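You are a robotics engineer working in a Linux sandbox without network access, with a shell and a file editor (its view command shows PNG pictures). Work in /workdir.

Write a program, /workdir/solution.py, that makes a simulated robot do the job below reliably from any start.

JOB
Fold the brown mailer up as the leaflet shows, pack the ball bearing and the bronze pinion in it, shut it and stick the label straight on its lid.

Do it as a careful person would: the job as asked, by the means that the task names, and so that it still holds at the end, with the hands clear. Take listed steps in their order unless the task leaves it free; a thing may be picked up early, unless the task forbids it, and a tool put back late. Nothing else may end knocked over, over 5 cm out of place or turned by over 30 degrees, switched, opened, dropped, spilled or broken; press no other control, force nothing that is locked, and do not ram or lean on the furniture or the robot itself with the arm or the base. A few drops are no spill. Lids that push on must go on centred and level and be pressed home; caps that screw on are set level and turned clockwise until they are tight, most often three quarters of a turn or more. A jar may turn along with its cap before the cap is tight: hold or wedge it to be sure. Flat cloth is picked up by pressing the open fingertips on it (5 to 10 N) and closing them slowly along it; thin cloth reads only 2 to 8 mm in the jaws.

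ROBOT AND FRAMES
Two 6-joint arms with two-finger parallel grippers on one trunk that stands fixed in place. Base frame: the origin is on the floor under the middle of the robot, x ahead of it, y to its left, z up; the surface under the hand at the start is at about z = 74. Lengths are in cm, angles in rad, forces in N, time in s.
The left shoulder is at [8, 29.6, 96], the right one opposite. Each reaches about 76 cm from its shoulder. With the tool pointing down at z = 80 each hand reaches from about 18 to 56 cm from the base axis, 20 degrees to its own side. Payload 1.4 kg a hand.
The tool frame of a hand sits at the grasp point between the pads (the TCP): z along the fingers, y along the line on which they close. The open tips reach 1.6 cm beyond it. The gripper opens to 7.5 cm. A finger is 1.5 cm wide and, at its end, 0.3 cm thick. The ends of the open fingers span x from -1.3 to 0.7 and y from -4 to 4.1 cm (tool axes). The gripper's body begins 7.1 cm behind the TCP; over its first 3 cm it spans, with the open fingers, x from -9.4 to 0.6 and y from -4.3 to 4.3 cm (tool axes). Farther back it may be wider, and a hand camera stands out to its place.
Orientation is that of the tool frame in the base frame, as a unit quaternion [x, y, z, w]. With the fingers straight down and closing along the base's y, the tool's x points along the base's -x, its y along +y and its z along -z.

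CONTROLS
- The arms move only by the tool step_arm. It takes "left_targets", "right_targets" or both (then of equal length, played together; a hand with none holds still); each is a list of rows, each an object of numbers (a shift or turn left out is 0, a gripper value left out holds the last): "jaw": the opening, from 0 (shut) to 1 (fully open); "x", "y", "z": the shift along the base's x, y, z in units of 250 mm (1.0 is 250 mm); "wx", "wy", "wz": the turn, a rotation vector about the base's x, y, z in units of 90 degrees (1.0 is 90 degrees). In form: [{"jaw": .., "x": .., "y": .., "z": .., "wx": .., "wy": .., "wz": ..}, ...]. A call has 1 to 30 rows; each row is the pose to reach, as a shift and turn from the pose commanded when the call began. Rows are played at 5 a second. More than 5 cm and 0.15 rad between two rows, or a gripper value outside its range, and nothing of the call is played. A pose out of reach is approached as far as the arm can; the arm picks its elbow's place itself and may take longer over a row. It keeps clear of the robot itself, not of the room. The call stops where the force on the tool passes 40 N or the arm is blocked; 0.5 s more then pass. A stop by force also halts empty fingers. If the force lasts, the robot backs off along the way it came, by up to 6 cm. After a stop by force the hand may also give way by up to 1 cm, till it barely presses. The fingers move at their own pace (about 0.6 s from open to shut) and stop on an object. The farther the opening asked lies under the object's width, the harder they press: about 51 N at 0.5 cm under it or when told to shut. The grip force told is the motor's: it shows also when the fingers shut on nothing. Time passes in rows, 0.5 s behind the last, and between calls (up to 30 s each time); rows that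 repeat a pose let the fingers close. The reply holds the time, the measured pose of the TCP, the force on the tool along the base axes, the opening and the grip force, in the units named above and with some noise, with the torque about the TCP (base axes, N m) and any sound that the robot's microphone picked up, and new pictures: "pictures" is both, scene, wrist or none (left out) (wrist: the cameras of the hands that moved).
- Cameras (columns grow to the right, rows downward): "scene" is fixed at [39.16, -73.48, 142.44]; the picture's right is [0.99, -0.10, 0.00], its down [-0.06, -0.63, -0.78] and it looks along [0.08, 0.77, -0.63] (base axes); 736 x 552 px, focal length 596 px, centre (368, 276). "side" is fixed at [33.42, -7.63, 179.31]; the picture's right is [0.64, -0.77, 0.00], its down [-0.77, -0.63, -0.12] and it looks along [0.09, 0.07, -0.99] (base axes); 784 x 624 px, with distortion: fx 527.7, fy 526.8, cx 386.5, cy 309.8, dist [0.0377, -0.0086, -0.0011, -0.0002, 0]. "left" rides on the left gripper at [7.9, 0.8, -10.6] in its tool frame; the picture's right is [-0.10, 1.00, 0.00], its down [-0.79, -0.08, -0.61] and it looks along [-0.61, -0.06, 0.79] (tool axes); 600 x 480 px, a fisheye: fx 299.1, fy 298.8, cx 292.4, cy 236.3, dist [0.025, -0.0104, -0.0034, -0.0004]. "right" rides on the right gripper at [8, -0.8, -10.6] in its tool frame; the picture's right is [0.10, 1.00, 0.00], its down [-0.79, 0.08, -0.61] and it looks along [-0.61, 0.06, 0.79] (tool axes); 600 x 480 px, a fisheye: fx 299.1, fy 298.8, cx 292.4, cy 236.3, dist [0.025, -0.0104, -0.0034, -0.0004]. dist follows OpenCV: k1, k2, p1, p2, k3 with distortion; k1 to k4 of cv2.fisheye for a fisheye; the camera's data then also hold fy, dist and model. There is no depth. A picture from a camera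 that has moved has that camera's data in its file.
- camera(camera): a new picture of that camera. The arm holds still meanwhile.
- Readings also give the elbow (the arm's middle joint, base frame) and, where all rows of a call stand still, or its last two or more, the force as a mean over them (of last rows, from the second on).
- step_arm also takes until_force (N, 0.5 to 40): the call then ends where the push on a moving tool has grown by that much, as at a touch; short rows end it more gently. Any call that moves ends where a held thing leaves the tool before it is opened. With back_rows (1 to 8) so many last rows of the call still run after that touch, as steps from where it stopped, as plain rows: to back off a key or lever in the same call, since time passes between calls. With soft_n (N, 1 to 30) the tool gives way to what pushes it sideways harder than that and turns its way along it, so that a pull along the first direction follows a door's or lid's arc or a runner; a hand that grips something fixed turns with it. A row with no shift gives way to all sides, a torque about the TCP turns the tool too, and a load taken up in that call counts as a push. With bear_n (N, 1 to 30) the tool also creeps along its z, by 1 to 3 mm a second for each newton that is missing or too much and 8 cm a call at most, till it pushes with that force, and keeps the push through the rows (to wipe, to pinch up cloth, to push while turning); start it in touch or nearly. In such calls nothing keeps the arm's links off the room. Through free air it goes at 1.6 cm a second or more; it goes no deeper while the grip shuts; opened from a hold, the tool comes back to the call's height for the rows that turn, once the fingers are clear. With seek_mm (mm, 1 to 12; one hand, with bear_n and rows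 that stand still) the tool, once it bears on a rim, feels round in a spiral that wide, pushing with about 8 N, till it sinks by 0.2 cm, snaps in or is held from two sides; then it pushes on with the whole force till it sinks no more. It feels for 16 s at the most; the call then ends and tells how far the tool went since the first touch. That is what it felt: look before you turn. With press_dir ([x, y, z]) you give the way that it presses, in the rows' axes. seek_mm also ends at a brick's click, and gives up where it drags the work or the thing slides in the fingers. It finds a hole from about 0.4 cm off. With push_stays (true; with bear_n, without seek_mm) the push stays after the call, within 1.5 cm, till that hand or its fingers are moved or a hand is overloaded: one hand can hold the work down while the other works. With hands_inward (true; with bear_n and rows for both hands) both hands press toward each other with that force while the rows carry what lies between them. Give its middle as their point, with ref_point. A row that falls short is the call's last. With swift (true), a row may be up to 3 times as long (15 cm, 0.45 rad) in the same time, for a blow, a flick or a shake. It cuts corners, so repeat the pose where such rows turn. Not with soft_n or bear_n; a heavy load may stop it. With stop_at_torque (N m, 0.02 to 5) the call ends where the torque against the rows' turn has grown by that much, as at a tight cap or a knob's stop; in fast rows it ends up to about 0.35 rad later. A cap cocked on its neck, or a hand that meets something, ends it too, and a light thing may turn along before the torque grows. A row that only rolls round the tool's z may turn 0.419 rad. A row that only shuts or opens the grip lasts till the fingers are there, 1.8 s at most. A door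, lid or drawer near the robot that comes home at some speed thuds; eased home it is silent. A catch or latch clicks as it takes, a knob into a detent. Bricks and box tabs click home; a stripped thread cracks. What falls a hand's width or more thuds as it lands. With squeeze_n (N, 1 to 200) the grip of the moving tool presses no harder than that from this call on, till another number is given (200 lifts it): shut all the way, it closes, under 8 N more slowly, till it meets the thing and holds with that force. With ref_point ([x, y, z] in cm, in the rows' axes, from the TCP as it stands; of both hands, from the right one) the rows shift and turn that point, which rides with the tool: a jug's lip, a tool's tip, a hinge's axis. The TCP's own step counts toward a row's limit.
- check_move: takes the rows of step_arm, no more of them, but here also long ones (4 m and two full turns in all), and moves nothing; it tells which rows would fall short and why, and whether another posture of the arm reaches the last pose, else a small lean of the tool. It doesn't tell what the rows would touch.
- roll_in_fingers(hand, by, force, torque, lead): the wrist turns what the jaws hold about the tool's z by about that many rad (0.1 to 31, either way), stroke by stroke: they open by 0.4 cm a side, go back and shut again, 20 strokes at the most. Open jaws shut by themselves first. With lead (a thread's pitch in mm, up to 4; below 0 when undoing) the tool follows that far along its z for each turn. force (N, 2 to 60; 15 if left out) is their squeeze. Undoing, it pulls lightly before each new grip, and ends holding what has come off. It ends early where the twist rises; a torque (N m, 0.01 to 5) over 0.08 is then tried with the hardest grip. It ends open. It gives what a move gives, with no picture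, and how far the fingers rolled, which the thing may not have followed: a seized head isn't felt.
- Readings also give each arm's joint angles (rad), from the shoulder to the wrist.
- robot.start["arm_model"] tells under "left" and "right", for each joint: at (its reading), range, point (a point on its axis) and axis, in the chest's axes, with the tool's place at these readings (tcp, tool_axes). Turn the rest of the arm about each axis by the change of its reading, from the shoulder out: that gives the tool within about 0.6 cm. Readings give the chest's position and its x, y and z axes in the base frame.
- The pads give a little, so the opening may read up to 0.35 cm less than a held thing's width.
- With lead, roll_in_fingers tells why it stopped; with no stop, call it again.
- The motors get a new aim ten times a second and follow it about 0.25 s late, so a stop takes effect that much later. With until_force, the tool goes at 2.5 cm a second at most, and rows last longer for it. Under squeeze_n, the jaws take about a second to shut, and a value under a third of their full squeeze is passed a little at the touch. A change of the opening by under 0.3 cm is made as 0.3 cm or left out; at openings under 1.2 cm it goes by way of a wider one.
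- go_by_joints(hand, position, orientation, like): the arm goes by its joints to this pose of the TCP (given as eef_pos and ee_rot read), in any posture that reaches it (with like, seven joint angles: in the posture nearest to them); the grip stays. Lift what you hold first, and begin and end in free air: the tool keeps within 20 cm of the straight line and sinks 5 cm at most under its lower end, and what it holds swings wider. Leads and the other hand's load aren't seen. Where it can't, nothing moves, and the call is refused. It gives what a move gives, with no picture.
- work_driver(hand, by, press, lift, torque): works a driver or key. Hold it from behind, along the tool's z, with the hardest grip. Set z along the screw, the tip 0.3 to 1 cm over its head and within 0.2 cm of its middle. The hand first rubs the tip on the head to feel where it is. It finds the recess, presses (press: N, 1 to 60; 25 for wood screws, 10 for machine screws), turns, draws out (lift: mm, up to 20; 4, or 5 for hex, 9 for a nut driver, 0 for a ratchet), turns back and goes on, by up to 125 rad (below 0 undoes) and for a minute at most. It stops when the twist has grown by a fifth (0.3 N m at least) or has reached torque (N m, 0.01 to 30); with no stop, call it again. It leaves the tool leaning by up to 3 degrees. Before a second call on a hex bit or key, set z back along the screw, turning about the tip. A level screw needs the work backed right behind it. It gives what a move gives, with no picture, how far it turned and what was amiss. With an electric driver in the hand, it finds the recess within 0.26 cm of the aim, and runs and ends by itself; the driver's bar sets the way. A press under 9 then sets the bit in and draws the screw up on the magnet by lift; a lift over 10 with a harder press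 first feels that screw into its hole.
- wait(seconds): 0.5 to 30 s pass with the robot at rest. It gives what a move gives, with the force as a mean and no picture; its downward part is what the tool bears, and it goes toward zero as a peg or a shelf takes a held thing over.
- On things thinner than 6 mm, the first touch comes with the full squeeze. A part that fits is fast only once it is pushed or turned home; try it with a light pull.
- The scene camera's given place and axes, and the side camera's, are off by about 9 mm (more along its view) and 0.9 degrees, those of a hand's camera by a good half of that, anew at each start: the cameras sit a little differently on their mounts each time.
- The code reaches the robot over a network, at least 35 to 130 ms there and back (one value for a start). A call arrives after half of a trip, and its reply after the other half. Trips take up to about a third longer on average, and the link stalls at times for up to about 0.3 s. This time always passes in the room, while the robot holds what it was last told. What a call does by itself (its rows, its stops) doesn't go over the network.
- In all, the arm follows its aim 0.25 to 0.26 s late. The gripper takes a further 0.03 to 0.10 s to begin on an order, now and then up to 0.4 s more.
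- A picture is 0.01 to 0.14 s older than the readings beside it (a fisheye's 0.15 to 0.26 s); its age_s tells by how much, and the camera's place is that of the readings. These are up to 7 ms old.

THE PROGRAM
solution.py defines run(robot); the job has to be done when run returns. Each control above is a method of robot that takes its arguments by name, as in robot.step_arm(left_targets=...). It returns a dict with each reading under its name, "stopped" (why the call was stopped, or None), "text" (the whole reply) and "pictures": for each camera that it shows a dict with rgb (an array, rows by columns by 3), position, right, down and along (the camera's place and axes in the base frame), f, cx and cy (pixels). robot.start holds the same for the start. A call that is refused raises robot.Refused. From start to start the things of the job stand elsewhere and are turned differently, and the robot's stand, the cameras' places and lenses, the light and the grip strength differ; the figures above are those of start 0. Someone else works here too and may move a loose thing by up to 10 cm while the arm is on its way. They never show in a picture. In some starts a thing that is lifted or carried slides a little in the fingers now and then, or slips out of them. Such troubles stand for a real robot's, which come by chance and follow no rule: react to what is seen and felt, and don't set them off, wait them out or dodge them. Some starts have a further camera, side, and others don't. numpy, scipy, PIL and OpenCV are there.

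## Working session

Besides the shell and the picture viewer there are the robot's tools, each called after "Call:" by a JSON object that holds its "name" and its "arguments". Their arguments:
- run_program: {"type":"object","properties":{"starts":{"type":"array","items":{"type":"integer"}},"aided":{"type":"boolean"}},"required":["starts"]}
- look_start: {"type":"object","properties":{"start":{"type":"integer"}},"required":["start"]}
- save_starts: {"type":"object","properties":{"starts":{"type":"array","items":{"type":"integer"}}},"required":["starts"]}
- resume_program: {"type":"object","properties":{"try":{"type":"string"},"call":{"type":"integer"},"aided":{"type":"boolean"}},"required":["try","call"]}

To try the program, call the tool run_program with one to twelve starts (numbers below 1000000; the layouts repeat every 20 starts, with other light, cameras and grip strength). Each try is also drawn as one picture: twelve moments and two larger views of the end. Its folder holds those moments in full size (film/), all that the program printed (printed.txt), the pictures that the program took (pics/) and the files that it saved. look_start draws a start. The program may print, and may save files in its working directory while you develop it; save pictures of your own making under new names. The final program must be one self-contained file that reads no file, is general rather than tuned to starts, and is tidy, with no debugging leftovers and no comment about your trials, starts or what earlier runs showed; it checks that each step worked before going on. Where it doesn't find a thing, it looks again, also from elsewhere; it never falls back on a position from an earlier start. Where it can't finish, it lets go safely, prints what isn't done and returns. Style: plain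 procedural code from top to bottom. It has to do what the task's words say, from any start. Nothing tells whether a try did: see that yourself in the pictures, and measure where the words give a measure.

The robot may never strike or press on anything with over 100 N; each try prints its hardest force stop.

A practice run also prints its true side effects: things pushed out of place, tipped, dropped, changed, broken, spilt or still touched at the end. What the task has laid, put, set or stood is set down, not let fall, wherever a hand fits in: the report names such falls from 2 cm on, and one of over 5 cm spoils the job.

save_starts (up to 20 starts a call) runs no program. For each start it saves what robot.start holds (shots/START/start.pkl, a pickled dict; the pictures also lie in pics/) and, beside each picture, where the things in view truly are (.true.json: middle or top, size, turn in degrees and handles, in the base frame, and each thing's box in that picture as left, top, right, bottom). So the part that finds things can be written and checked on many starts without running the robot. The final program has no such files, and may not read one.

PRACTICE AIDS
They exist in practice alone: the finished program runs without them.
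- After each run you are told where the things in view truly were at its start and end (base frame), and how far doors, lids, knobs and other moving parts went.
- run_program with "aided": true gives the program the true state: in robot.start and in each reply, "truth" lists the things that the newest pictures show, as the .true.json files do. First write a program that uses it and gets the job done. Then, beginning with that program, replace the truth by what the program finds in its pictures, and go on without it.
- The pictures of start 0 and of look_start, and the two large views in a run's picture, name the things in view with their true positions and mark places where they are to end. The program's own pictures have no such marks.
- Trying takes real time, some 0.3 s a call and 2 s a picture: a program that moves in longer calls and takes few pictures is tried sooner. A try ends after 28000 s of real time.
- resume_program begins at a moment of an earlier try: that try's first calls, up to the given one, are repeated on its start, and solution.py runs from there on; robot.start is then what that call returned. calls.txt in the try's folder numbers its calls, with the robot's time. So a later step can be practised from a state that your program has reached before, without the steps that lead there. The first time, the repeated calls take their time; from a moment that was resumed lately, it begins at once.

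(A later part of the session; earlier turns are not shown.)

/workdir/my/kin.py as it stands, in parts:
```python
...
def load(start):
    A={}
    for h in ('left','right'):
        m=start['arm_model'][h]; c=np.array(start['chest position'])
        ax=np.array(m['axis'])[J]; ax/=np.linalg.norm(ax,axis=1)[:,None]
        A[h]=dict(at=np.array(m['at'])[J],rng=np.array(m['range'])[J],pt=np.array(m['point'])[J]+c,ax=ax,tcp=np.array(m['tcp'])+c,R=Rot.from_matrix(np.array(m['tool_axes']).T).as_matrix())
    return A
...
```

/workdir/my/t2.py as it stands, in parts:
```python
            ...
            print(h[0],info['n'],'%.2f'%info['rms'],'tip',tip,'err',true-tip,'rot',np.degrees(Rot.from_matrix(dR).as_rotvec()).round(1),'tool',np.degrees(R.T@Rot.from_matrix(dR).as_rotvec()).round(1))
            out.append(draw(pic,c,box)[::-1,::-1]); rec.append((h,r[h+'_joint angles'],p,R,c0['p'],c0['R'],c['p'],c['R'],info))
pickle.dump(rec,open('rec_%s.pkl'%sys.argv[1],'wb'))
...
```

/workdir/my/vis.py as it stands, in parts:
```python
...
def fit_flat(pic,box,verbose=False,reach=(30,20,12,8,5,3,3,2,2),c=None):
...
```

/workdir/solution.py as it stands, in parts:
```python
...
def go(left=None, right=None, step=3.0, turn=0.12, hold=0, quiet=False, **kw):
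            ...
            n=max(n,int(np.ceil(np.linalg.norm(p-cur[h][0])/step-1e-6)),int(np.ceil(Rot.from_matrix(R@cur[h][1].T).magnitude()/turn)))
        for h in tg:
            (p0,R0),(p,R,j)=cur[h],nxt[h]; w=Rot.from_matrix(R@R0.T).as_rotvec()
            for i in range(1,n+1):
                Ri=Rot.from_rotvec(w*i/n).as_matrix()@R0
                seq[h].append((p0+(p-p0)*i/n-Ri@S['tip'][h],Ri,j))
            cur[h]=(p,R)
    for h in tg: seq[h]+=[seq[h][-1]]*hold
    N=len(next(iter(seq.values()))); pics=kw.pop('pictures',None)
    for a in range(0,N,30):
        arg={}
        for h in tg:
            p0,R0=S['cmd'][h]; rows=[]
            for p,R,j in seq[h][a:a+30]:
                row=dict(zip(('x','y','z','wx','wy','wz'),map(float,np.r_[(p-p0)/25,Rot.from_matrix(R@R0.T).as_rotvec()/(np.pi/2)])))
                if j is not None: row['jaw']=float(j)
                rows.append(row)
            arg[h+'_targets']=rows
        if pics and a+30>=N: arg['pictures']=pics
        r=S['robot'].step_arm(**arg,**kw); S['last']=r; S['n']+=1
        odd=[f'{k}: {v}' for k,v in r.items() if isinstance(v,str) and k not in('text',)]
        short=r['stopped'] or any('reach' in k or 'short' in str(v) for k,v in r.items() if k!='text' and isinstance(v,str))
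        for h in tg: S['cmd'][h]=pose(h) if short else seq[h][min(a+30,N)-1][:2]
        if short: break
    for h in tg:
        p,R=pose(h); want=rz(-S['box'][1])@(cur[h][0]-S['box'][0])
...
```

View /workdir/my/a.png

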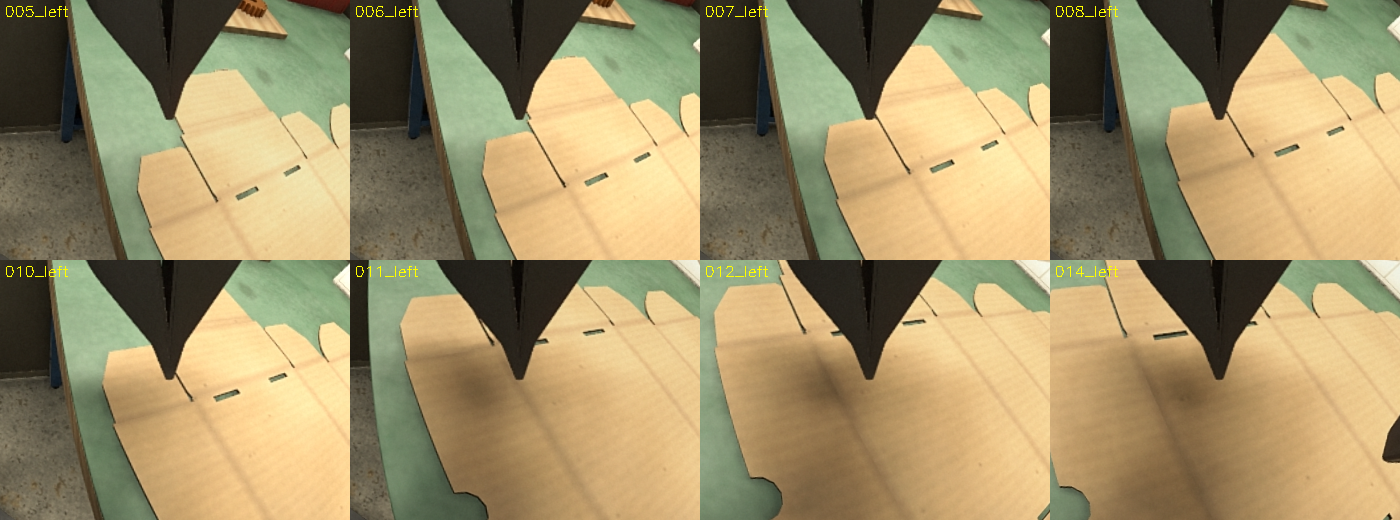

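```bash
cd /workdir; cat > my/lib2.py <<'EOF'
import numpy as np, cv2, json, time, pickle
from scipy.spatial.transform import Rotation as Rot
np.set_printoptions(precision=2, suppress=True, linewidth=200)
DOWN = np.diag([-1.0, 1.0, -1.0]); J=[0,1,3,4,5,6]; HANDS=('left','right')
S = {}; ARM={}
TIP=np.array([0.1,0,1.6])
FRICTION=np.radians([0,0,0,0,0,0.]); PLAY=np.radians([0,0,0,0,0,0.])
def rot(a, t):
    K = np.array([[0,-a[2],a[1]],[a[2],0,-a[0]],[-a[1],a[0],0]])
    return np.eye(3)+np.sin(t)*K+(1-np.cos(t))*K@K
def rz(d): return rot((0,0,1),np.radians(d))
def ry(d): return rot((0,1,0),np.radians(d))
def rx(d): return rot((1,0,0),np.radians(d))
def logm(R): return Rot.from_matrix(R).as_rotvec()
def ori(az, tilt, roll=0): return rz(az)@ry(-tilt)@DOWN@rz(roll)
def fk(a,q):
    R=np.eye(3); t=np.zeros(3); P=[];X=[]
    for i in range(6):
        P.append(R@a['pt'][i]+t); X.append(R@a['ax'][i])
        Ri=rot(a['ax'][i],q[i]-a['at'][i]); t=t+R@(a['pt'][i]-Ri@a['pt'][i]); R=R@Ri
    return R@a['tcp']+t, R@a['R'], np.array(P), np.array(X)
def ik(a,p,R,q,it=25):
    for _ in range(it):
        pp,RR,P,X=fk(a,q)
        e=np.r_[p-pp,20*logm(R@RR.T)]
        if np.linalg.norm(e)<5e-3: break
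        Jm=np.vstack([np.cross(X,pp-P).T,20*X.T])
        d=np.linalg.solve(Jm.T@Jm+.3*np.eye(6),Jm.T@e); d*=min(1,.4/np.abs(d).max())
        q=np.clip(q+d,a['rng'][:,0]+.06,a['rng'][:,1]-.06)
    return q,np.linalg.norm(e)
def readq(h,r=None): return np.array((r or S['last'])[h+'_joint angles'])[J]
def init(robot,cal=None):
    S['robot'] = robot; st=S['last'] = robot.start; S['n']=0; S['ang'] = {}; S['log']=[]; S['track']=[]
    for h in HANDS:
        m=st['arm_model'][h]; c=np.array(st['chest position']); ax=np.array(m['axis'])[J]
        a=ARM[h]=dict(at=np.array(m['at'])[J],rng=np.array(m['range'])[J],pt=np.array(m['point'])[J]+c,ax=ax/np.linalg.norm(ax,axis=1)[:,None],tcp=np.array(m['tcp'])+c,R=Rot.from_matrix(np.array(m['tool_axes']).T).as_matrix())
        a['off']=np.radians(cal[h]) if cal else np.zeros(6); a['tip']=TIP; sync(h)
    see(st, True)
def sync(h):
    a=ARM[h]; a['cmd']=readq(h); a['aim']=a['cmd']+a['off']; a['way']=np.zeros(6)
SHORT={'front wall':'F','back wall':'B','left front ear':'lfe','right front ear':'rfe','left back ear':'lbe','right back ear':'rbe','left outer wall':'lo','left wall top':'lt','left inner wall':'li','right outer wall':'ro','right wall top':'rt','right inner wall':'ri','lid':'LID','left lid wing':'lw','right lid wing':'rw','tuck flap':'tuck'}
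def see(r, setbox=False):
    T = {t['name']: t for t in r.get('truth', [])}
    S['T']=T
    if not T: return
    s=''
    if 'brown mailer' in T:
        m=T['brown mailer']; S['true']=(np.array(m['centre'][:2]+[74.0]), m['yaw']+90)
        if setbox: S['box']=S['true']
        s=f"{m['centre']} {m['yaw']+90:.0f} t{m['tilt']} "
    for n,t in T.items():
        if 'now' in t and n[13:] in SHORT:
            S['ang'][SHORT[n[13:]]]=t['now']
            if abs(t['now'])>0.5: s+=f"{SHORT[n[13:]]}={t['now']:.0f} "
    if S.get('say',1): print('   TRUE',s)
def B(u,v,z): return S['box'][0]+rz(S['box'][1])@np.array([u,v,z],float)
def BO(az,tilt,roll=0): return rz(S['box'][1])@ori(az,tilt,roll)
def tobox(p): return rz(-S['box'][1])@(p-S['box'][0])
def tipat(h,q):
    p,R,_,_=fk(ARM[h],q); return p+R@ARM[h]['tip'],R
def tipnow(h): return tipat(h,readq(h)+ARM[h]['off']-ARM[h]['way']*PLAY)
def go(left=None, right=None, step=3.0, turn=0.11, hold=0, quiet=False, **kw):
    """each hand: list of (tip point, R or None, jaw or None) way points, or one of them"""
    tg = {h: ([t] if isinstance(t,tuple) else t) for h, t in (('left', left), ('right', right)) if t is not None}
    K=max(len(t) for t in tg.values()); seq={h:[] for h in tg}
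    cur={h:tipat(h,ARM[h]['aim']) for h in tg}; qs={h:(ARM[h]['aim'],ARM[h]['way']) for h in tg}
    for k in range(K):
        n=1; nxt={}
        for h,t in tg.items():
            w=tuple(t[min(k,len(t)-1)])+(None,None); p=np.array(w[0],float); R=cur[h][1] if w[1] is None else w[1]
            nxt[h]=(p,R,w[2])
            n=max(n,int(np.ceil(np.linalg.norm(p-cur[h][0])/step-1e-2)),int(np.ceil(np.linalg.norm(logm(R@cur[h][1].T))/turn)))
        for h in tg:
            a=ARM[h]; (p0,R0),(p,R,j)=cur[h],nxt[h]; w=logm(R@R0.T)
            for i in range(1,n+1):
                Ri=Rot.from_rotvec(w*i/n).as_matrix()@R0
                q,e=ik(a,p0+(p-p0)*i/n-Ri@a['tip'],Ri,qs[h][0])
                if e>.2 and i==n: print('!! IK',h,tobox(p),round(e,1),np.degrees(q).round())
                way=np.clip(qs[h][1]+(q-qs[h][0])/np.radians(.4),-1,1); qs[h]=(q,way)
                seq[h].append((q,way,q-a['off']+way*(FRICTION+PLAY),j))
            cur[h]=(p,R)
    for h in tg: seq[h]+=[seq[h][-1]]*hold
    N=len(next(iter(seq.values()))); pics=kw.pop('pictures',None)
    for b in range(0,N,30):
        arg={}
        for h in tg:
            p0,R0,_,_=fk(ARM[h],ARM[h]['cmd']); rows=[]
            for q,way,c,j in seq[h][b:b+30]:
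                p,R,_,_=fk(ARM[h],c)
                row=dict(zip(('x','y','z','wx','wy','wz'),map(float,np.r_[(p-p0)/25,logm(R@R0.T)/(np.pi/2)])))
                if j is not None: row['jaw']=float(j)
                rows.append(row)
            arg[h+'_targets']=rows
        if pics and b+30>=N: arg['pictures']=pics
        r=S['robot'].step_arm(**arg,**kw); S['last']=r; S['n']+=1
        odd=[f'{k}: {v}' for k,v in r.items() if isinstance(v,str) and k not in('text',)]
        short=r['stopped'] or any('reach' in k or 'short' in str(v) for k,v in r.items() if k!='text' and isinstance(v,str))
        for h in tg:
            a=ARM[h]
            if short: sync(h)
            else:
                a['aim'],a['way'],a['cmd'],_=seq[h][min(b+30,N)-1]; S['track'].append((h,a['cmd'],a['way'],readq(h)))
        if short: break
    for h in tg:
        p,R=tipnow(h)
        if not quiet or short: print(S['n'],h[0],tobox(cur[h][0]).round(1),'got',tobox(p).round(1),'F',r[h+'_force'],*([r[h+'_width']] if r[h+'_width'] else []),*odd)
    if r['pictures']: see(r); keep(r)
    return r
def keep(r):
    S['log'].append({**{k:v for k,v in r.items() if k!='text'},'way':{h:ARM[h]['way'] for h in HANDS}})
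def snap(*cams):
    for c in cams:
        r=S['robot'].camera(camera=c); S['n']+=1; see(r); keep({**S['last'],**r})
    return r
def dump():
    pickle.dump(dict(start=S['robot'].start,log=S['log'],track=S['track']),open('log.pkl','wb'))
EOF
cat > my/dry.py <<'EOF'
"""dry run of solution.py against a robot that goes exactly where it is told"""
import sys,pickle,json,glob,numpy as np,importlib.util
from scipy.spatial.transform import Rotation as Rot
sys.path.insert(0,'/workdir/my'); import kin
class Fake:
    class Refused(Exception): pass
    def __init__(s,n):
        s.start=pickle.load(open(f'/workdir/shots/{n}/start.pkl','rb')); s.A=kin.load(s.start)
        s.start['truth']=[t for f in glob.glob(f'/workdir/shots/{n}/pics/*.true.json') for t in json.load(open(f))['things']]
        s.q={h:np.array(s.start[h+'_joint angles'])[kin.J] for h in s.A}; s.t=0
    def reply(s):
        r={k:v for k,v in s.start.items() if k not in('truth','arm_model')}; r['pictures']={}
        for h in s.A: r[h+'_joint angles']=list(np.insert(s.q[h],2,0))
        return r
    def step_arm(s,**k):
        for h in s.A:
            if h+'_targets' in k:
                p0,R0,_,_=kin.fk(s.A[h],s.q[h]); last=np.zeros(6)
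                for row in k[h+'_targets']:
                    x=np.array([row[a] for a in('x','y','z','wx','wy','wz')])*np.r_[[25]*3,[np.pi/2]*3]
                    if np.linalg.norm(x[:3]-last[:3])>5 or (Rot.from_rotvec(x[3:])*Rot.from_rotvec(last[3:]).inv()).magnitude()>.15: print('!! row too long',x-last)
                    last=x; s.q[h],e=kin.ik(s.A[h],p0+x[:3],Rot.from_rotvec(x[3:]).as_matrix()@R0,s.q[h])
        return s.reply()
    def camera(s,**k): return dict(pictures={},truth=[])
    def wait(s,**k): return s.reply()
spec=importlib.util.spec_from_file_location('sol','/workdir/solution.py'); m=importlib.util.module_from_spec(spec); spec.loader.exec_module(m)
m.dump=lambda:None
m.run(Fake(int(sys.argv[1])))
EOF
cat my/lib2.py > solution.py; cat >> solution.py <<'EOF'
def run(robot):
    S['say']=0; init(robot)
    go(left=(np.array([35,30,94.]),ori(-20,15)),right=(np.array([35,-30,94.]),ori(20,15)),quiet=True)
    for h,k in (('right',1),('left',-1)):
        for u,v,z,az,t,r in [(0,-8,18,20,20,0),(0,0,5,40,25,0),(0,-1,5,40,30,70),(0,0,5,40,30,-60),
                             (0,-12,10,90,30,60),(-8,-8,10,40,10,0),(-8,-3,5,0,15,-45),(10,-8,10,20,35,0),(3,4,10,50,35,0),(0,-8,18,20,20,0)]:
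            go(**{h:(B(u,v*k,z),BO(az*k,t,r*k))},hold=2,pictures='wrist',quiet=True)
        go(**{h:(np.array([35,-30*k,94.]),ori(20*k,15))},quiet=True)
    dump()
EOF
for s in 7 16 19; do python3 my/dry.py $s | grep '!!'; done
```

```text
(no output)
```

Call:
{"name": "run_program", "arguments": {"starts": [7,16,19], "aided": true}}

```text
start 7: the program ran to its end; ended at 63 s after 23 calls; force stops 0; side effects: none; picture: runs/009_start7/film.png
truly, at the start (base frame, cm): brown mailer middle [44.5, 2.5, 74.1], turned -85.0 degrees; ball bearing middle [45.0, 35.5, 76.0], turned -90.0 degrees; brown mailer inside top [44.9, 2.6, 74.3], turned -85.0 degrees; bronze pinion middle [55.0, 35.5, 76.0], turned -90.0 degrees; label middle [50.0, -26.7, 81.5], turned -120.0 degrees; brown mailer right front ear middle [36.8, -9.8, 74.1], turned to -0.0 degrees (shut 90.0, open 0.0); brown mailer front wall middle [35.6, 1.7, 74.1], turned to 0.0 degrees (shut 90.0, open 0.0); brown mailer right outer wall middle [45.7, -9.8, 74.1], turned to -0.0 degrees (shut 90.0, open 0.0); brown mailer left front ear middle [34.6, 13.3, 74.1], turned to -0.0 degrees (shut 90.0, open 0.0); brown mailer right wall top middle [46.0, -13.2, 74.1], turned to 0.0 degrees (shut 90.0, open 0.0); brown mailer left inner wall middle [42.7, 21.6, 74.1], turned to 0.0 degrees (shut 90.0, open 0.0); brown mailer left wall top middle [43.0, 18.3, 74.1], turned to 0.0 degrees (shut 90.0, open 0.0); brown mailer right inner wall middle [46.3, -16.5, 74.1], turned to 0.0 degrees (shut 90.0, open 0.0); brown mailer left outer wall middle [43.3, 14.9, 74.1], turned to -0.0 degrees (shut 90.0, open 0.0); brown mailer right back ear middle [54.4, -8.2, 74.1], turned to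 0.0 degrees (shut 90.0, open 0.0); parts board middle [50.0, 35.5, 74.6], turned -90.0 degrees
truly, at the end (base frame, cm): brown mailer middle [44.5, 2.5, 74.1], turned -85.0 degrees; ball bearing middle [45.0, 35.5, 76.0], turned -90.0 degrees; brown mailer inside top [44.9, 2.6, 74.3], turned -85.0 degrees; bronze pinion middle [55.0, 35.5, 76.0], turned -90.0 degrees; label middle [50.0, -26.7, 81.5], turned -120.0 degrees; brown mailer left inner wall middle [42.7, 21.6, 74.1], turned to 0.0 degrees (shut 90.0, open 0.0); brown mailer left wall top middle [43.0, 18.3, 74.1], turned to 0.0 degrees (shut 90.0, open 0.0); parts board middle [50.0, 35.5, 74.6], turned -90.0 degrees; label feeder middle [53.9, -29.0, 77.7], turned -120.0 degrees; brown mailer left front ear middle [34.6, 13.3, 74.1], turned to -0.0 degrees (shut 90.0, open 0.0); brown mailer left outer wall middle [43.3, 14.9, 74.1], turned to -0.0 degrees (shut 90.0, open 0.0); brown mailer right inner wall middle [46.3, -16.5, 74.1], turned to 0.0 degrees (shut 90.0, open 0.0); brown mailer right wall top middle [46.0, -13.2, 74.1], turned to 0.0 degrees (shut 90.0, open 0.0); brown mailer right front ear middle [36.8, -9.8, 74.1], turned to -0.0 degrees (shut 90.0, open 0.0); brown mailer left back ear middle [52.2, 14.9, 74.1], turned to 0.0 degrees (shut 90.0, open 0.0); brown mailer right outer wall middle [45.7, -9.8, 74.1], turned to -0.0 degrees (shut 90.0, open 0.0)
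truly, parts that move: brown mailer right front ear turns from 90 (shut) to 0 (open) degrees: -0 at the start, -0 to -0 on the way, -0 at the end; brown mailer front wall turns from 90 (shut) to 0 (open) degrees: 0 at the start, 0 to 0 on the way, 0 at the end; brown mailer right outer wall turns from 90 (shut) to 0 (open) degrees: -0 at the start, -0 to -0 on the way, -0 at the end; brown mailer left front ear turns from 90 (shut) to 0 (open) degrees: -0 at the start, -0 to -0 on the way, -0 at the end; brown mailer right wall top turns from 90 (shut) to 0 (open) degrees: 0 at the start, 0 to 0 on the way, 0 at the end; brown mailer left inner wall turns from 90 (shut) to 0 (open) degrees: 0 at the start, 0 to 0 on the way, 0 at the end; brown mailer left wall top turns from 90 (shut) to 0 (open) degrees: 0 at the start, 0 to 0 on the way, 0 at the end; brown mailer right inner wall turns from 90 (shut) to 0 (open) degrees: 0 at the start, 0 to 0 on the way, 0 at the end

start 16: the program ran to its end; ended at 62 s after 23 calls; force stops 0; side effects: none; picture: runs/009_start16/film.png
truly, at the start (base frame, cm): brown mailer middle [42.6, 3.3, 74.1], turned -94.0 degrees; ball bearing middle [45.0, 33.8, 76.0], turned -92.0 degrees; brown mailer inside top [43.0, 3.3, 74.3], turned -94.0 degrees; bronze pinion middle [55.0, 33.5, 76.0], turned -92.0 degrees; label middle [47.9, -30.0, 81.5], turned -58.0 degrees; brown mailer right front ear middle [33.0, -7.7, 74.1], turned to -0.0 degrees (shut 90.0, open 0.0); brown mailer front wall middle [33.7, 3.9, 74.1], turned to 0.0 degrees (shut 90.0, open 0.0); brown mailer right outer wall middle [41.8, -9.1, 74.1], turned to -0.0 degrees (shut 90.0, open 0.0); brown mailer right wall top middle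 [41.6, -12.4, 74.1], turned to 0.0 degrees (shut 90.0, open 0.0); brown mailer right inner wall middle [41.3, -15.8, 74.1], turned to 0.0 degrees (shut 90.0, open 0.0); brown mailer left front ear middle [34.6, 15.5, 74.1], turned to -0.0 degrees (shut 90.0, open 0.0); brown mailer right back ear middle [50.6, -8.9, 74.1], turned to 0.0 degrees (shut 90.0, open 0.0); brown mailer back wall middle [51.6, 2.7, 74.1], turned to -0.0 degrees (shut 90.0, open 0.0); brown mailer left outer wall middle [43.4, 15.7, 74.1], turned to -0.0 degrees (shut 90.0, open 0.0); brown mailer left wall top middle [43.7, 19.1, 74.1], turned to 0.0 degrees (shut 90.0, open 0.0); label feeder middle [51.8, -27.6, 77.7], turned -58.0 degrees
truly, at the end (base frame, cm): brown mailer middle [42.6, 3.3, 74.1], turned -94.0 degrees; ball bearing middle [45.0, 33.8, 76.0], turned -92.0 degrees; brown mailer inside top [43.0, 3.3, 74.3], turned -94.0 degrees; bronze pinion middle [55.0, 33.5, 76.0], turned -92.0 degrees; label middle [47.9, -30.0, 81.5], turned -58.0 degrees; brown mailer left inner wall middle [43.9, 22.4, 74.1], turned to 0.0 degrees (shut 90.0, open 0.0); label feeder middle [51.8, -27.6, 77.7], turned -58.0 degrees; brown mailer left wall top middle [43.7, 19.1, 74.1], turned to 0.0 degrees (shut 90.0, open 0.0); brown mailer left front ear middle [34.6, 15.5, 74.1], turned to -0.0 degrees (shut 90.0, open 0.0); parts board middle [50.0, 33.7, 74.6], turned -92.0 degrees; brown mailer right inner wall middle [41.3, -15.8, 74.1], turned to 0.0 degrees (shut 90.0, open 0.0); brown mailer left outer wall middle [43.4, 15.7, 74.1], turned to -0.0 degrees (shut 90.0, open 0.0); brown mailer right wall top middle [41.6, -12.4, 74.1], turned to 0.0 degrees (shut 90.0, open 0.0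); brown mailer right outer wall middle [41.8, -9.1, 74.1], turned to -0.0 degrees (shut 90.0, open 0.0); brown mailer right front ear middle [33.0, -7.7, 74.1], turned to -0.0 degrees (shut 90.0, open 0.0); brown mailer left back ear middle [52.2, 14.3, 74.1], turned to 0.0 degrees (shut 90.0, open 0.0)
truly, parts that move: brown mailer right front ear turns from 90 (shut) to 0 (open) degrees: -0 at the start, -0 to -0 on the way, -0 at the end; brown mailer front wall turns from 90 (shut) to 0 (open) degrees: 0 at the start, 0 to 0 on the way, 0 at the end; brown mailer right outer wall turns from 90 (shut) to 0 (open) degrees: -0 at the start, -0 to -0 on the way, -0 at the end; brown mailer right wall top turns from 90 (shut) to 0 (open) degrees: 0 at the start, 0 to 0 on the way, 0 at the end; brown mailer right inner wall turns from 90 (shut) to 0 (open) degrees: 0 at the start, 0 to 0 on the way, 0 at the end; brown mailer left front ear turns from 90 (shut) to 0 (open) degrees: -0 at the start, -0 to -0 on the way, -0 at the end; brown mailer right back ear turns from 90 (shut) to 0 (open) degrees: 0 at the start, 0 to 0 on the way, 0 at the end; brown mailer back wall turns from 90 (shut) to 0 (open) degrees: -0 at the start, -0 to -0 on the way, -0 at the end

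start 19: the program ran to its end; ended at 63 s after 23 calls; force stops 0; side effects: none; picture: runs/009_start19/film.png
truly, at the start (base frame, cm): brown mailer middle [42.7, 4.2, 74.1], turned -98.0 degrees; ball bearing middle [44.7, 35.4, 76.0], turned -88.0 degrees; brown mailer inside top [43.1, 4.1, 74.3], turned -98.0 degrees; bronze pinion middle [54.7, 35.8, 76.0], turned -88.0 degrees; label middle [48.0, -33.5, 81.5], turned -74.0 degrees; brown mailer right front ear middle [32.4, -6.1, 74.1], turned to -0.0 degrees (shut 90.0, open 0.0); brown mailer front wall middle [33.9, 5.5, 74.1], turned to 0.0 degrees (shut 90.0, open 0.0); brown mailer right outer wall middle [41.0, -8.1, 74.1], turned to -0.0 degrees (shut 90.0, open 0.0); brown mailer right wall top middle [40.5, -11.4, 74.1], turned to 0.0 degrees (shut 90.0, open 0.0); brown mailer right inner wall middle [40.0, -14.7, 74.1], turned to 0.0 degrees (shut 90.0, open 0.0); brown mailer right back ear middle [49.8, -8.6, 74.1], turned to 0.0 degrees (shut 90.0, open 0.0); brown mailer left front ear middle [35.6, 16.9, 74.1], turned to -0.0 degrees (shut 90.0, open 0.0); brown mailer back wall middle [51.6, 2.9, 74.1], turned to -0.0 degrees (shut 90.0, open 0.0); brown mailer left outer wall middle [44.5, 16.5, 74.1], turned to -0.0 degrees (shut 90.0, open 0.0); parts board middle [49.7, 35.6, 74.6], turned -88.0 degrees; brown mailer left wall top middle [45.0, 19.8, 74.1], turned to 0.0 degrees (shut 90.0, open 0.0)
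truly, at the end (base frame, cm): brown mailer middle [42.7, 4.2, 74.1], turned -98.0 degrees; ball bearing middle [44.7, 35.4, 76.0], turned -88.0 degrees; brown mailer inside top [43.1, 4.1, 74.3], turned -98.0 degrees; bronze pinion middle [54.7, 35.8, 76.0], turned -88.0 degrees; label middle [48.0, -33.5, 81.5], turned -74.0 degrees; brown mailer left inner wall middle [45.4, 23.1, 74.1], turned to 0.0 degrees (shut 90.0, open 0.0); brown mailer left front ear middle [35.6, 16.9, 74.1], turned to -0.0 degrees (shut 90.0, open 0.0); label feeder middle [52.3, -32.3, 77.7], turned -74.0 degrees; brown mailer left wall top middle [45.0, 19.8, 74.1], turned to 0.0 degrees (shut 90.0, open 0.0); parts board middle [49.7, 35.6, 74.6], turned -88.0 degrees; brown mailer right inner wall middle [40.0, -14.7, 74.1], turned to 0.0 degrees (shut 90.0, open 0.0); brown mailer left outer wall middle [44.5, 16.5, 74.1], turned to -0.0 degrees (shut 90.0, open 0.0); brown mailer right wall top middle [40.5, -11.4, 74.1], turned to 0.0 degrees (shut 90.0, open 0.0); brown mailer right outer wall middle [41.0, -8.1, 74.1], turned to -0.0 degrees (shut 90.0, open 0.0); brown mailer left back ear middle [53.1, 14.4, 74.1], turned to 0.0 degrees (shut 90.0, open 0.0); brown mailer right front ear middle [32.4, -6.1, 74.1], turned to -0.0 degrees (shut 90.0, open 0.0)
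truly, parts that move: brown mailer right front ear turns from 90 (shut) to 0 (open) degrees: -0 at the start, -0 to -0 on the way, -0 at the end; brown mailer front wall turns from 90 (shut) to 0 (open) degrees: 0 at the start, 0 to 0 on the way, 0 at the end; brown mailer right outer wall turns from 90 (shut) to 0 (open) degrees: -0 at the start, -0 to -0 on the way, -0 at the end; brown mailer right wall top turns from 90 (shut) to 0 (open) degrees: 0 at the start, 0 to 0 on the way, 0 at the end; brown mailer right inner wall turns from 90 (shut) to 0 (open) degrees: 0 at the start, 0 to 0 on the way, 0 at the end; brown mailer right back ear turns from 90 (shut) to 0 (open) degrees: 0 at the start, 0 to 0 on the way, 0 at the end; brown mailer left front ear turns from 90 (shut) to 0 (open) degrees: -0 at the start, -0 to -0 on the way, -0 at the end; brown mailer back wall turns from 90 (shut) to 0 (open) degrees: -0 at the start, -0 to -0 on the way, -0 at the end
```

```bash
cd /workdir
cd my; cat > t5.py <<'EOF'
from vis import *
import glob
from scipy.optimize import least_squares
for run in sorted(glob.glob('../runs/009*')):
    D=pickle.load(open(run+'/log.pkl','rb')); A=load(D['start'])
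    m=[t for t in D['start']['truth'] if t['name']=='brown mailer'][0]; box=(*m['centre'][:2],m['yaw']+90)
    for h in ('left','right'):
        T=[t for t in D['track'] if t[0]==h]; E=np.degrees([t[3]-t[1] for t in T]); W=np.array([t[2] for t in T])
        fit=[np.linalg.lstsq(np.c_[np.ones(len(W)),W[:,j]],E[:,j],rcond=None)[0] for j in range(6)]; fit=np.array(fit)
        print(run[-7:],h,'bias',fit[:,0],'fric',-fit[:,1],'res',(E-fit[:,0]-fit[:,1]*W).std(0))
        rr=[]
        for r in D['log']:
            if h in r['pictures']:
                pic=r['pictures'][h]; c0=camera(pic); c,info=fit_flat(pic,box,reach=(40,30,30,20,20,12,8,5,3,3,2,2))
                if info['n']>100: rr.append((np.array(r[h+'_joint angles'])[J],r['way'][h],c0,c))
        def f(x,raw=False):
            o=[]
            for q,way,c0,c in rr:
                p,R,P,X=fk(A[h],q); dq=np.radians(x[:6]-x[12:18]*way)
                w=X.T@dq+R@np.radians(x[9:12]); tip=p+R@[0,0,1.6]
                dc=np.cross(X,c0['p']-P).T@dq+R@x[6:9]
                ew=Rot.from_matrix(c['R']@c0['R'].T).as_rotvec()-w
                o.append(np.r_[c['p']-c0['p']-dc+np.cross(ew,tip-c0['p']),np.degrees(ew)])
            o=np.array(o)
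            return o if raw else np.r_[(o/[.08,.08,.08,.15,.15,.15]).ravel(),x/np.r_[[2.]*6,[.3]*3,[.4]*3,[.5]*6]]
        x=least_squares(f,np.zeros(18),loss='soft_l1').x
        print('     ',len(rr),'rms',f(x,True).std(0),'off',x[:6],'mount',x[6:12],'play',x[12:18])
EOF
python3 t5.py
```

```text
start16 left bias [ 0.05  0.05  0.21 -0.14 -0.06  0.21] fric [0.31 0.79 0.48 0.52 0.35 0.34] res [0.12 0.19 0.26 0.22 0.09 0.16]
      10 rms [0.1  0.1  0.09 0.11 0.21 0.13] off [-0.25  1.12 -1.35  1.99  0.85 -0.15] mount [ 0.61  0.31 -0.38 -0.02 -0.3  -0.07] play [ 0.29  0.05  0.02  0.05  0.06 -0.18]
start16 right bias [ 0.03 -0.02  0.22 -0.22 -0.09 -0.11] fric [0.23 0.58 0.64 0.51 0.33 0.36] res [0.16 0.35 0.39 0.32 0.17 0.14]
      10 rms [0.07 0.1  0.07 0.07 0.17 0.21] off [-0.03  1.21 -1.33  1.73  0.84 -1.71] mount [ 0.1   0.44  0.01 -0.11 -0.39 -0.16] play [ 0.28  0.03  0.03  0.1   0.08 -0.1 ]
start19 left bias [ 0.01  0.07  0.07 -0.02  0.   -0.11] fric [0.23 0.82 0.62 0.51 0.44 0.24] res [0.1  0.11 0.19 0.23 0.18 0.13]
      10 rms [0.09 0.1  0.07 0.14 0.27 0.26] off [-0.72  0.54 -0.07  0.58 -0.2   3.16] mount [ 0.02 -0.33  0.11  0.11 -0.08  0.02] play [ 0.28  0.06 -0.02  0.05  0.04 -0.18]
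start19 right bias [-0.03 -0.    0.2  -0.01 -0.06 -0.06] fric [0.3  0.76 0.56 0.46 0.48 0.39] res [0.04 0.16 0.17 0.14 0.12 0.1 ]
      10 rms [0.06 0.09 0.05 0.14 0.14 0.08] off [-0.81  1.08 -0.81  1.44 -0.88 -0.47] mount [ 0.47  0.19  0.3   0.55 -0.29 -0.09] play [ 0.27 -0.01  0.04  0.06 -0.01 -0.08]
_start7 left bias [ 0.03 -0.09  0.33 -0.08  0.03 -0.02] fric [0.23 0.73 0.6  0.19 0.44 0.48] res [0.15 0.2  0.37 0.35 0.22 0.17]
      10 rms [0.09 0.23 0.12 0.21 0.23 0.19] off [-1.22  2.29 -2.93  4.4  -0.94 -2.25] mount [-0.66  0.01 -0.05 -0.26 -0.14  0.05] play [ 0.35  0.05  0.02  0.04 -0.08 -0.18]
_start7 right bias [-0.02 -0.02  0.21 -0.05 -0.   -0.04] fric [0.13 0.76 0.5  0.51 0.46 0.33] res [0.12 0.2  0.4  0.28 0.14 0.18]
      10 rms [0.09 0.08 0.1  0.13 0.2  0.15] off [-0.68  1.66 -1.8   2.71  0.07 -0.75] mount [ 0.19  0.33 -0.17  0.26  0.06 -0.12] play [ 0.29  0.05  0.03  0.1   0.08 -0.18]
```

```bash
cd /workdir
sed -i 's/^FRICTION=.*/FRICTION=np.radians([.25,.75,.57,.48,.42,.36]); PLAY=np.radians([.3,0,0,0,0,0.]); CAL2=dict(left=[0,1.85,-1.95,2.05,1.7,-.75],right=[-.35,1.2,-1.25,2.1,1.35,.75])/' my/lib2.py
cat my/lib2.py > solution.py; cat >> solution.py <<'EOF'
def run(robot):
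    init(robot,CAL2)
    go(right=(B(0,-3,12),BO(55,30),0), left=(B(-13,8,18),BO(0,25,90),0),quiet=True)
    go(right=(B(0,-3,2),),left=(B(-13.2,3,2),),hold=2)
    go(right=(B(0,-3,-2.5),),left=(B(-13.2,3,-0.1),),step=1,hold=2)
    for u in (-12,-11): go(left=(B(u,3,-0.1),),hold=1,step=.5,pictures='wrist')
    for z in (.7,1.5,2.5): go(left=(B(-11+z*.2,3,z),),hold=1,step=.3,pictures='wrist')
    for u,z in ((-8,3),(-6,4),(-4,4),(-2,3.5),(-10,6)): go(left=(B(u,3,z),),hold=1,step=.5,pictures='wrist')
    snap('scene')
    dump()
EOF
python3 my/dry.py 2 | grep '!!'
```

```text
(no output)
```

Call:
{"name": "run_program", "arguments": {"starts": [2], "aided": true}}

```text
start 2: the program ran to its end; ended at 19 s after 14 calls; force stops 0; side effects: rp box is still touched; picture: runs/010_start2/film.png
truly, at the start (base frame, cm): brown mailer middle [43.0, -0.7, 74.1], turned -83.0 degrees; ball bearing middle [45.4, 35.4, 76.0], turned -93.0 degrees; brown mailer inside top [43.4, -0.7, 74.3], turned -83.0 degrees; bronze pinion middle [55.4, 35.0, 76.0], turned -93.0 degrees; label middle [47.3, -33.3, 81.5], turned -70.0 degrees; brown mailer right front ear middle [35.6, -13.3, 74.1], turned to -0.0 degrees (shut 90.0, open 0.0); brown mailer front wall middle [34.1, -1.8, 74.1], turned to 0.0 degrees (shut 90.0, open 0.0); brown mailer right outer wall middle [44.4, -13.0, 74.1], turned to -0.0 degrees (shut 90.0, open 0.0); brown mailer right wall top middle [44.8, -16.4, 74.1], turned to 0.0 degrees (shut 90.0, open 0.0); brown mailer right inner wall middle [45.2, -19.7, 74.1], turned to 0.0 degrees (shut 90.0, open 0.0); brown mailer left front ear middle [32.9, 9.8, 74.1], turned to -0.0 degrees (shut 90.0, open 0.0); brown mailer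 right back ear middle [53.1, -11.2, 74.1], turned to 0.0 degrees (shut 90.0, open 0.0); brown mailer back wall middle [51.9, 0.3, 74.1], turned to -0.0 degrees (shut 90.0, open 0.0); brown mailer left outer wall middle [41.5, 11.6, 74.1], turned to -0.0 degrees (shut 90.0, open 0.0); label feeder middle [51.5, -31.7, 77.7], turned -70.0 degrees; brown mailer left wall top middle [41.1, 15.0, 74.1], turned to 0.0 degrees (shut 90.0, open 0.0)
truly, at the end (base frame, cm): brown mailer middle [44.3, 0.2, 74.1], turned -84.0 degrees; ball bearing middle [45.4, 35.4, 76.0], turned -93.0 degrees; brown mailer inside top [44.6, 0.3, 74.3], turned -84.0 degrees; bronze pinion middle [55.4, 35.0, 76.0], turned -93.0 degrees; label middle [47.3, -33.3, 81.5], turned -70.0 degrees; brown mailer front wall middle [35.4, -0.8, 74.2], turned to 0.0 degrees (shut 90.0, open 0.0); brown mailer right outer wall middle [45.6, -12.1, 74.2], turned to 0.0 degrees (shut 90.0, open 0.0); brown mailer back wall middle [53.2, 1.2, 74.1], turned to -0.0 degrees (shut 90.0, open 0.0); brown mailer left front ear middle [34.2, 10.8, 74.2], turned to 0.0 degrees (shut 90.0, open 0.0); brown mailer right front ear middle [36.8, -12.3, 74.2], turned to 0.0 degrees (shut 90.0, open 0.0); brown mailer right back ear middle [54.3, -10.3, 74.2], turned to 0.0 degrees (shut 90.0, open 0.0); brown mailer right wall top middle [46.0, -15.4, 74.2], turned to -0.0 degrees (shut 90.0, open 0.0); brown mailer right inner wall middle [46.4, -18.8, 74.2], turned to -0.0 degrees (shut 90.0, open 0.0); brown mailer left outer wall middle [42.9, 12.6, 74.1], turned to -0.0 degrees (shut 90.0, open 0.0); brown mailer left back ear middle [51.7, 12.8, 74.2], turned to 0.0 degrees (shut 90.0, open 0.0); brown mailer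 lid middle [61.9, 2.2, 74.1], turned to -0.0 degrees (shut 90.0, open 0.0)
truly, parts that move: brown mailer right front ear turns from 90 (shut) to 0 (open) degrees: -0 at the start, -0 to -0 on the way, 0 at the end; brown mailer front wall turns from 90 (shut) to 0 (open) degrees: 0 at the start, 0 to 0 on the way, 0 at the end; brown mailer right outer wall turns from 90 (shut) to 0 (open) degrees: -0 at the start, -0 to -0 on the way, 0 at the end; brown mailer right wall top turns from 90 (shut) to 0 (open) degrees: 0 at the start, 0 to 0 on the way, -0 at the end; brown mailer right inner wall turns from 90 (shut) to 0 (open) degrees: 0 at the start, 0 to 0 on the way, -0 at the end; brown mailer left front ear turns from 90 (shut) to 0 (open) degrees: -0 at the start, -0 to -0 on the way, 0 at the end; brown mailer right back ear turns from 90 (shut) to 0 (open) degrees: 0 at the start, 0 to 0 on the way, 0 at the end; brown mailer back wall turns from 90 (shut) to 0 (open) degrees: -0 at the start, -0 to -0 on the way, -0 at the end
   TRUE [43.0, -0.7, 74.1] 7 t0 
2 l [-13.2   3.    2. ] got [-13.2   3.    2. ] F [-0.3, 2.9, 1.1]
2 r [-0. -3.  2.] got [ 0.1 -3.1  1.8] F [-0.4, -0.9, 0.7]
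3 l [-13.2   3.   -0.1] got [-13.2   2.9  -0.1] F [0.4, 0.1, 0.6]
3 r [-0.  -3.  -2.5] got [ 1.  -2.4  0. ] F [-4.1, -3.3, 13.1]
4 l [-12.    3.   -0.1] got [-12.    3.1  -0.2] F [-1.0, 2.1, 1.3]
   TRUE [43.9, 0.0, 74.1] 7 t0 
5 l [-11.    3.   -0.1] got [-11.3   2.9  -0.2] F [-3.3, 1.0, 1.2]
   TRUE [44.1, 0.1, 74.1] 7 t0 
6 l [-10.9   3.    0.7] got [-10.9   3.    0.6] F [-0.9, 1.1, -1.3]
   TRUE [44.2, 0.2, 74.1] 6 t0 
7 l [-10.7   3.    1.5] got [-10.8   3.    1.5] F [-0.9, -0.4, -1.1]
   TRUE [44.2, 0.2, 74.1] 6 t0 
8 l [-10.5   3.    2.5] got [-10.6   3.1   2.4] F [-0.8, -0.3, -0.6]
   TRUE [44.2, 0.2, 74.1] 6 t0 
9 l [-8.  3.  3.] got [-10.4   3.2   2.4] F [-0.3, 1.1, -2.1] left hand out of reach, approached as far as the arm can: row 2 (row 2: the arm would meet the other arm; short by 0.6 cm and 0.0 rad)
   TRUE [44.3, 0.2, 74.1] 6 t0 
10 l [-6.  3.  4.] got [-10.4   3.2   2.4] F [-0.1, -0.4, -1.5] left hand out of reach, approached as far as the arm can: row 1 (row 1: the arm would meet the other arm; short by 0.9 cm and 0.0 rad)
   TRUE [44.3, 0.2, 74.1] 6 t0 
11 l [-4.  3.  4.] got [-10.4   3.2   2.4] F [-1.2, 0.2, -0.3] left hand out of reach, approached as far as the arm can: row 1 (row 1: the arm would meet the other arm; short by 0.9 cm and 0.0 rad)
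   TRUE [44.3, 0.2, 74.1] 6 t0 
12 l [-2.   3.   3.5] got [-10.4   3.2   2.4] F [-0.2, -0.7, -1.3] left hand out of reach, approached as far as the arm can: row 1 (row 1: the arm would meet the other arm; short by 0.9 cm and 0.0 rad)
   TRUE [44.3, 0.2, 74.1] 6 t0 
13 l [-10.   3.   6.] got [-10.3   3.1   2.5] F [0.0, 0.4, -0.4] left hand out of reach, approached as far as the arm can: row 1 (row 1: the arm would meet the other arm; short by 0.9 cm and 0.017 rad)
   TRUE [44.3, 0.2, 74.1] 6 t0 
   TRUE [44.3, 0.2, 74.1] 6 t0
```

```bash
cd /workdir; my/mont.py last left 1:9 4 1.0 130,160,480,420
```

```text
/workdir/runs/010_start2 11
(520, 1400, 3)
```

View /workdir/my/a.png

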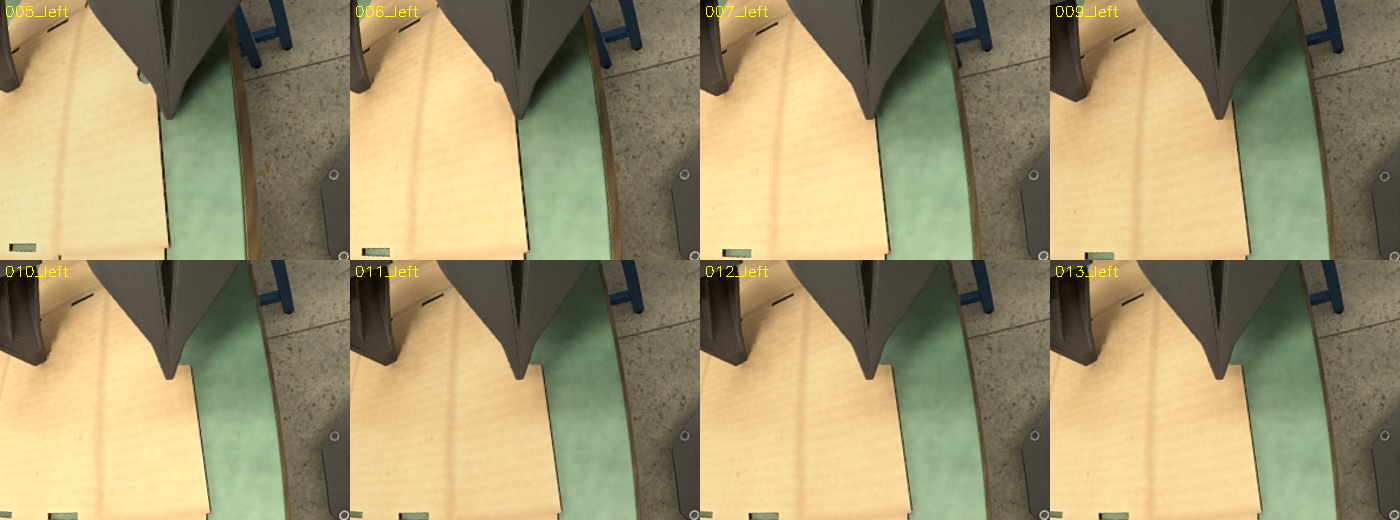

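```bash
cd /workdir/my; cat > t6.py <<'EOF'
from vis import *
import glob
D=pickle.load(open(glob.glob('../runs/010*')[0]+'/log.pkl','rb')); A=load(D['start'])
c=[t for t in D['track'] if t[0]=='right'][-1][1]
T=[]
for r in D['log'][2:]:
    q=np.array(r['right_joint angles'])[J]; p,R,P,X=fk(A['right'],q)
    tau=np.cross(X,p-P)/100@np.array(r['right_force'])+X@np.array(r['right_ft_torque']); T.append(np.r_[tau,q-c])
T=np.mean(T,0); print(T[:6],np.degrees(T[6:]),T[:6]/T[6:])
for h in ('left','right'):
  rows=[]
  for run in glob.glob('../runs/009*'):
    D=pickle.load(open(run+'/log.pkl','rb')); A=load(D['start'])
    for r in D['log']:
        if h in r['pictures']:
            q=np.array(r[h+'_joint angles'])[J]; p,R,P,X=fk(A[h],q)
            tr=min((t for t in D['track'] if t[0]==h),key=lambda t:np.abs(t[3]-q).sum())
            rows.append(np.r_[np.cross(X,p-P)/100@np.array(r[h+'_mean force'])+X@np.array(r[h+'_ft_torque']),q-tr[1]])
  rows=np.array(rows); print(h,[round(np.polyfit(rows[:,6+j],rows[:,j],1)[0],1) for j in range(6)])
EOF
python3 t6.py
```

```text
[-0.16 -4.46 -1.44 -0.03 -0.23  0.08] [-0.   -3.83 -0.77 -0.05 -0.59  0.28] [3160.4    66.69  106.71   37.53   22.41   16.79]
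left [np.float64(19.5), np.float64(-2.7), np.float64(67.2), np.float64(-36.4), np.float64(0.0), np.float64(1.0)]
right [np.float64(10.8), np.float64(-6.1), np.float64(52.4), np.float64(-20.4), np.float64(2.1), np.float64(2.0)]
```

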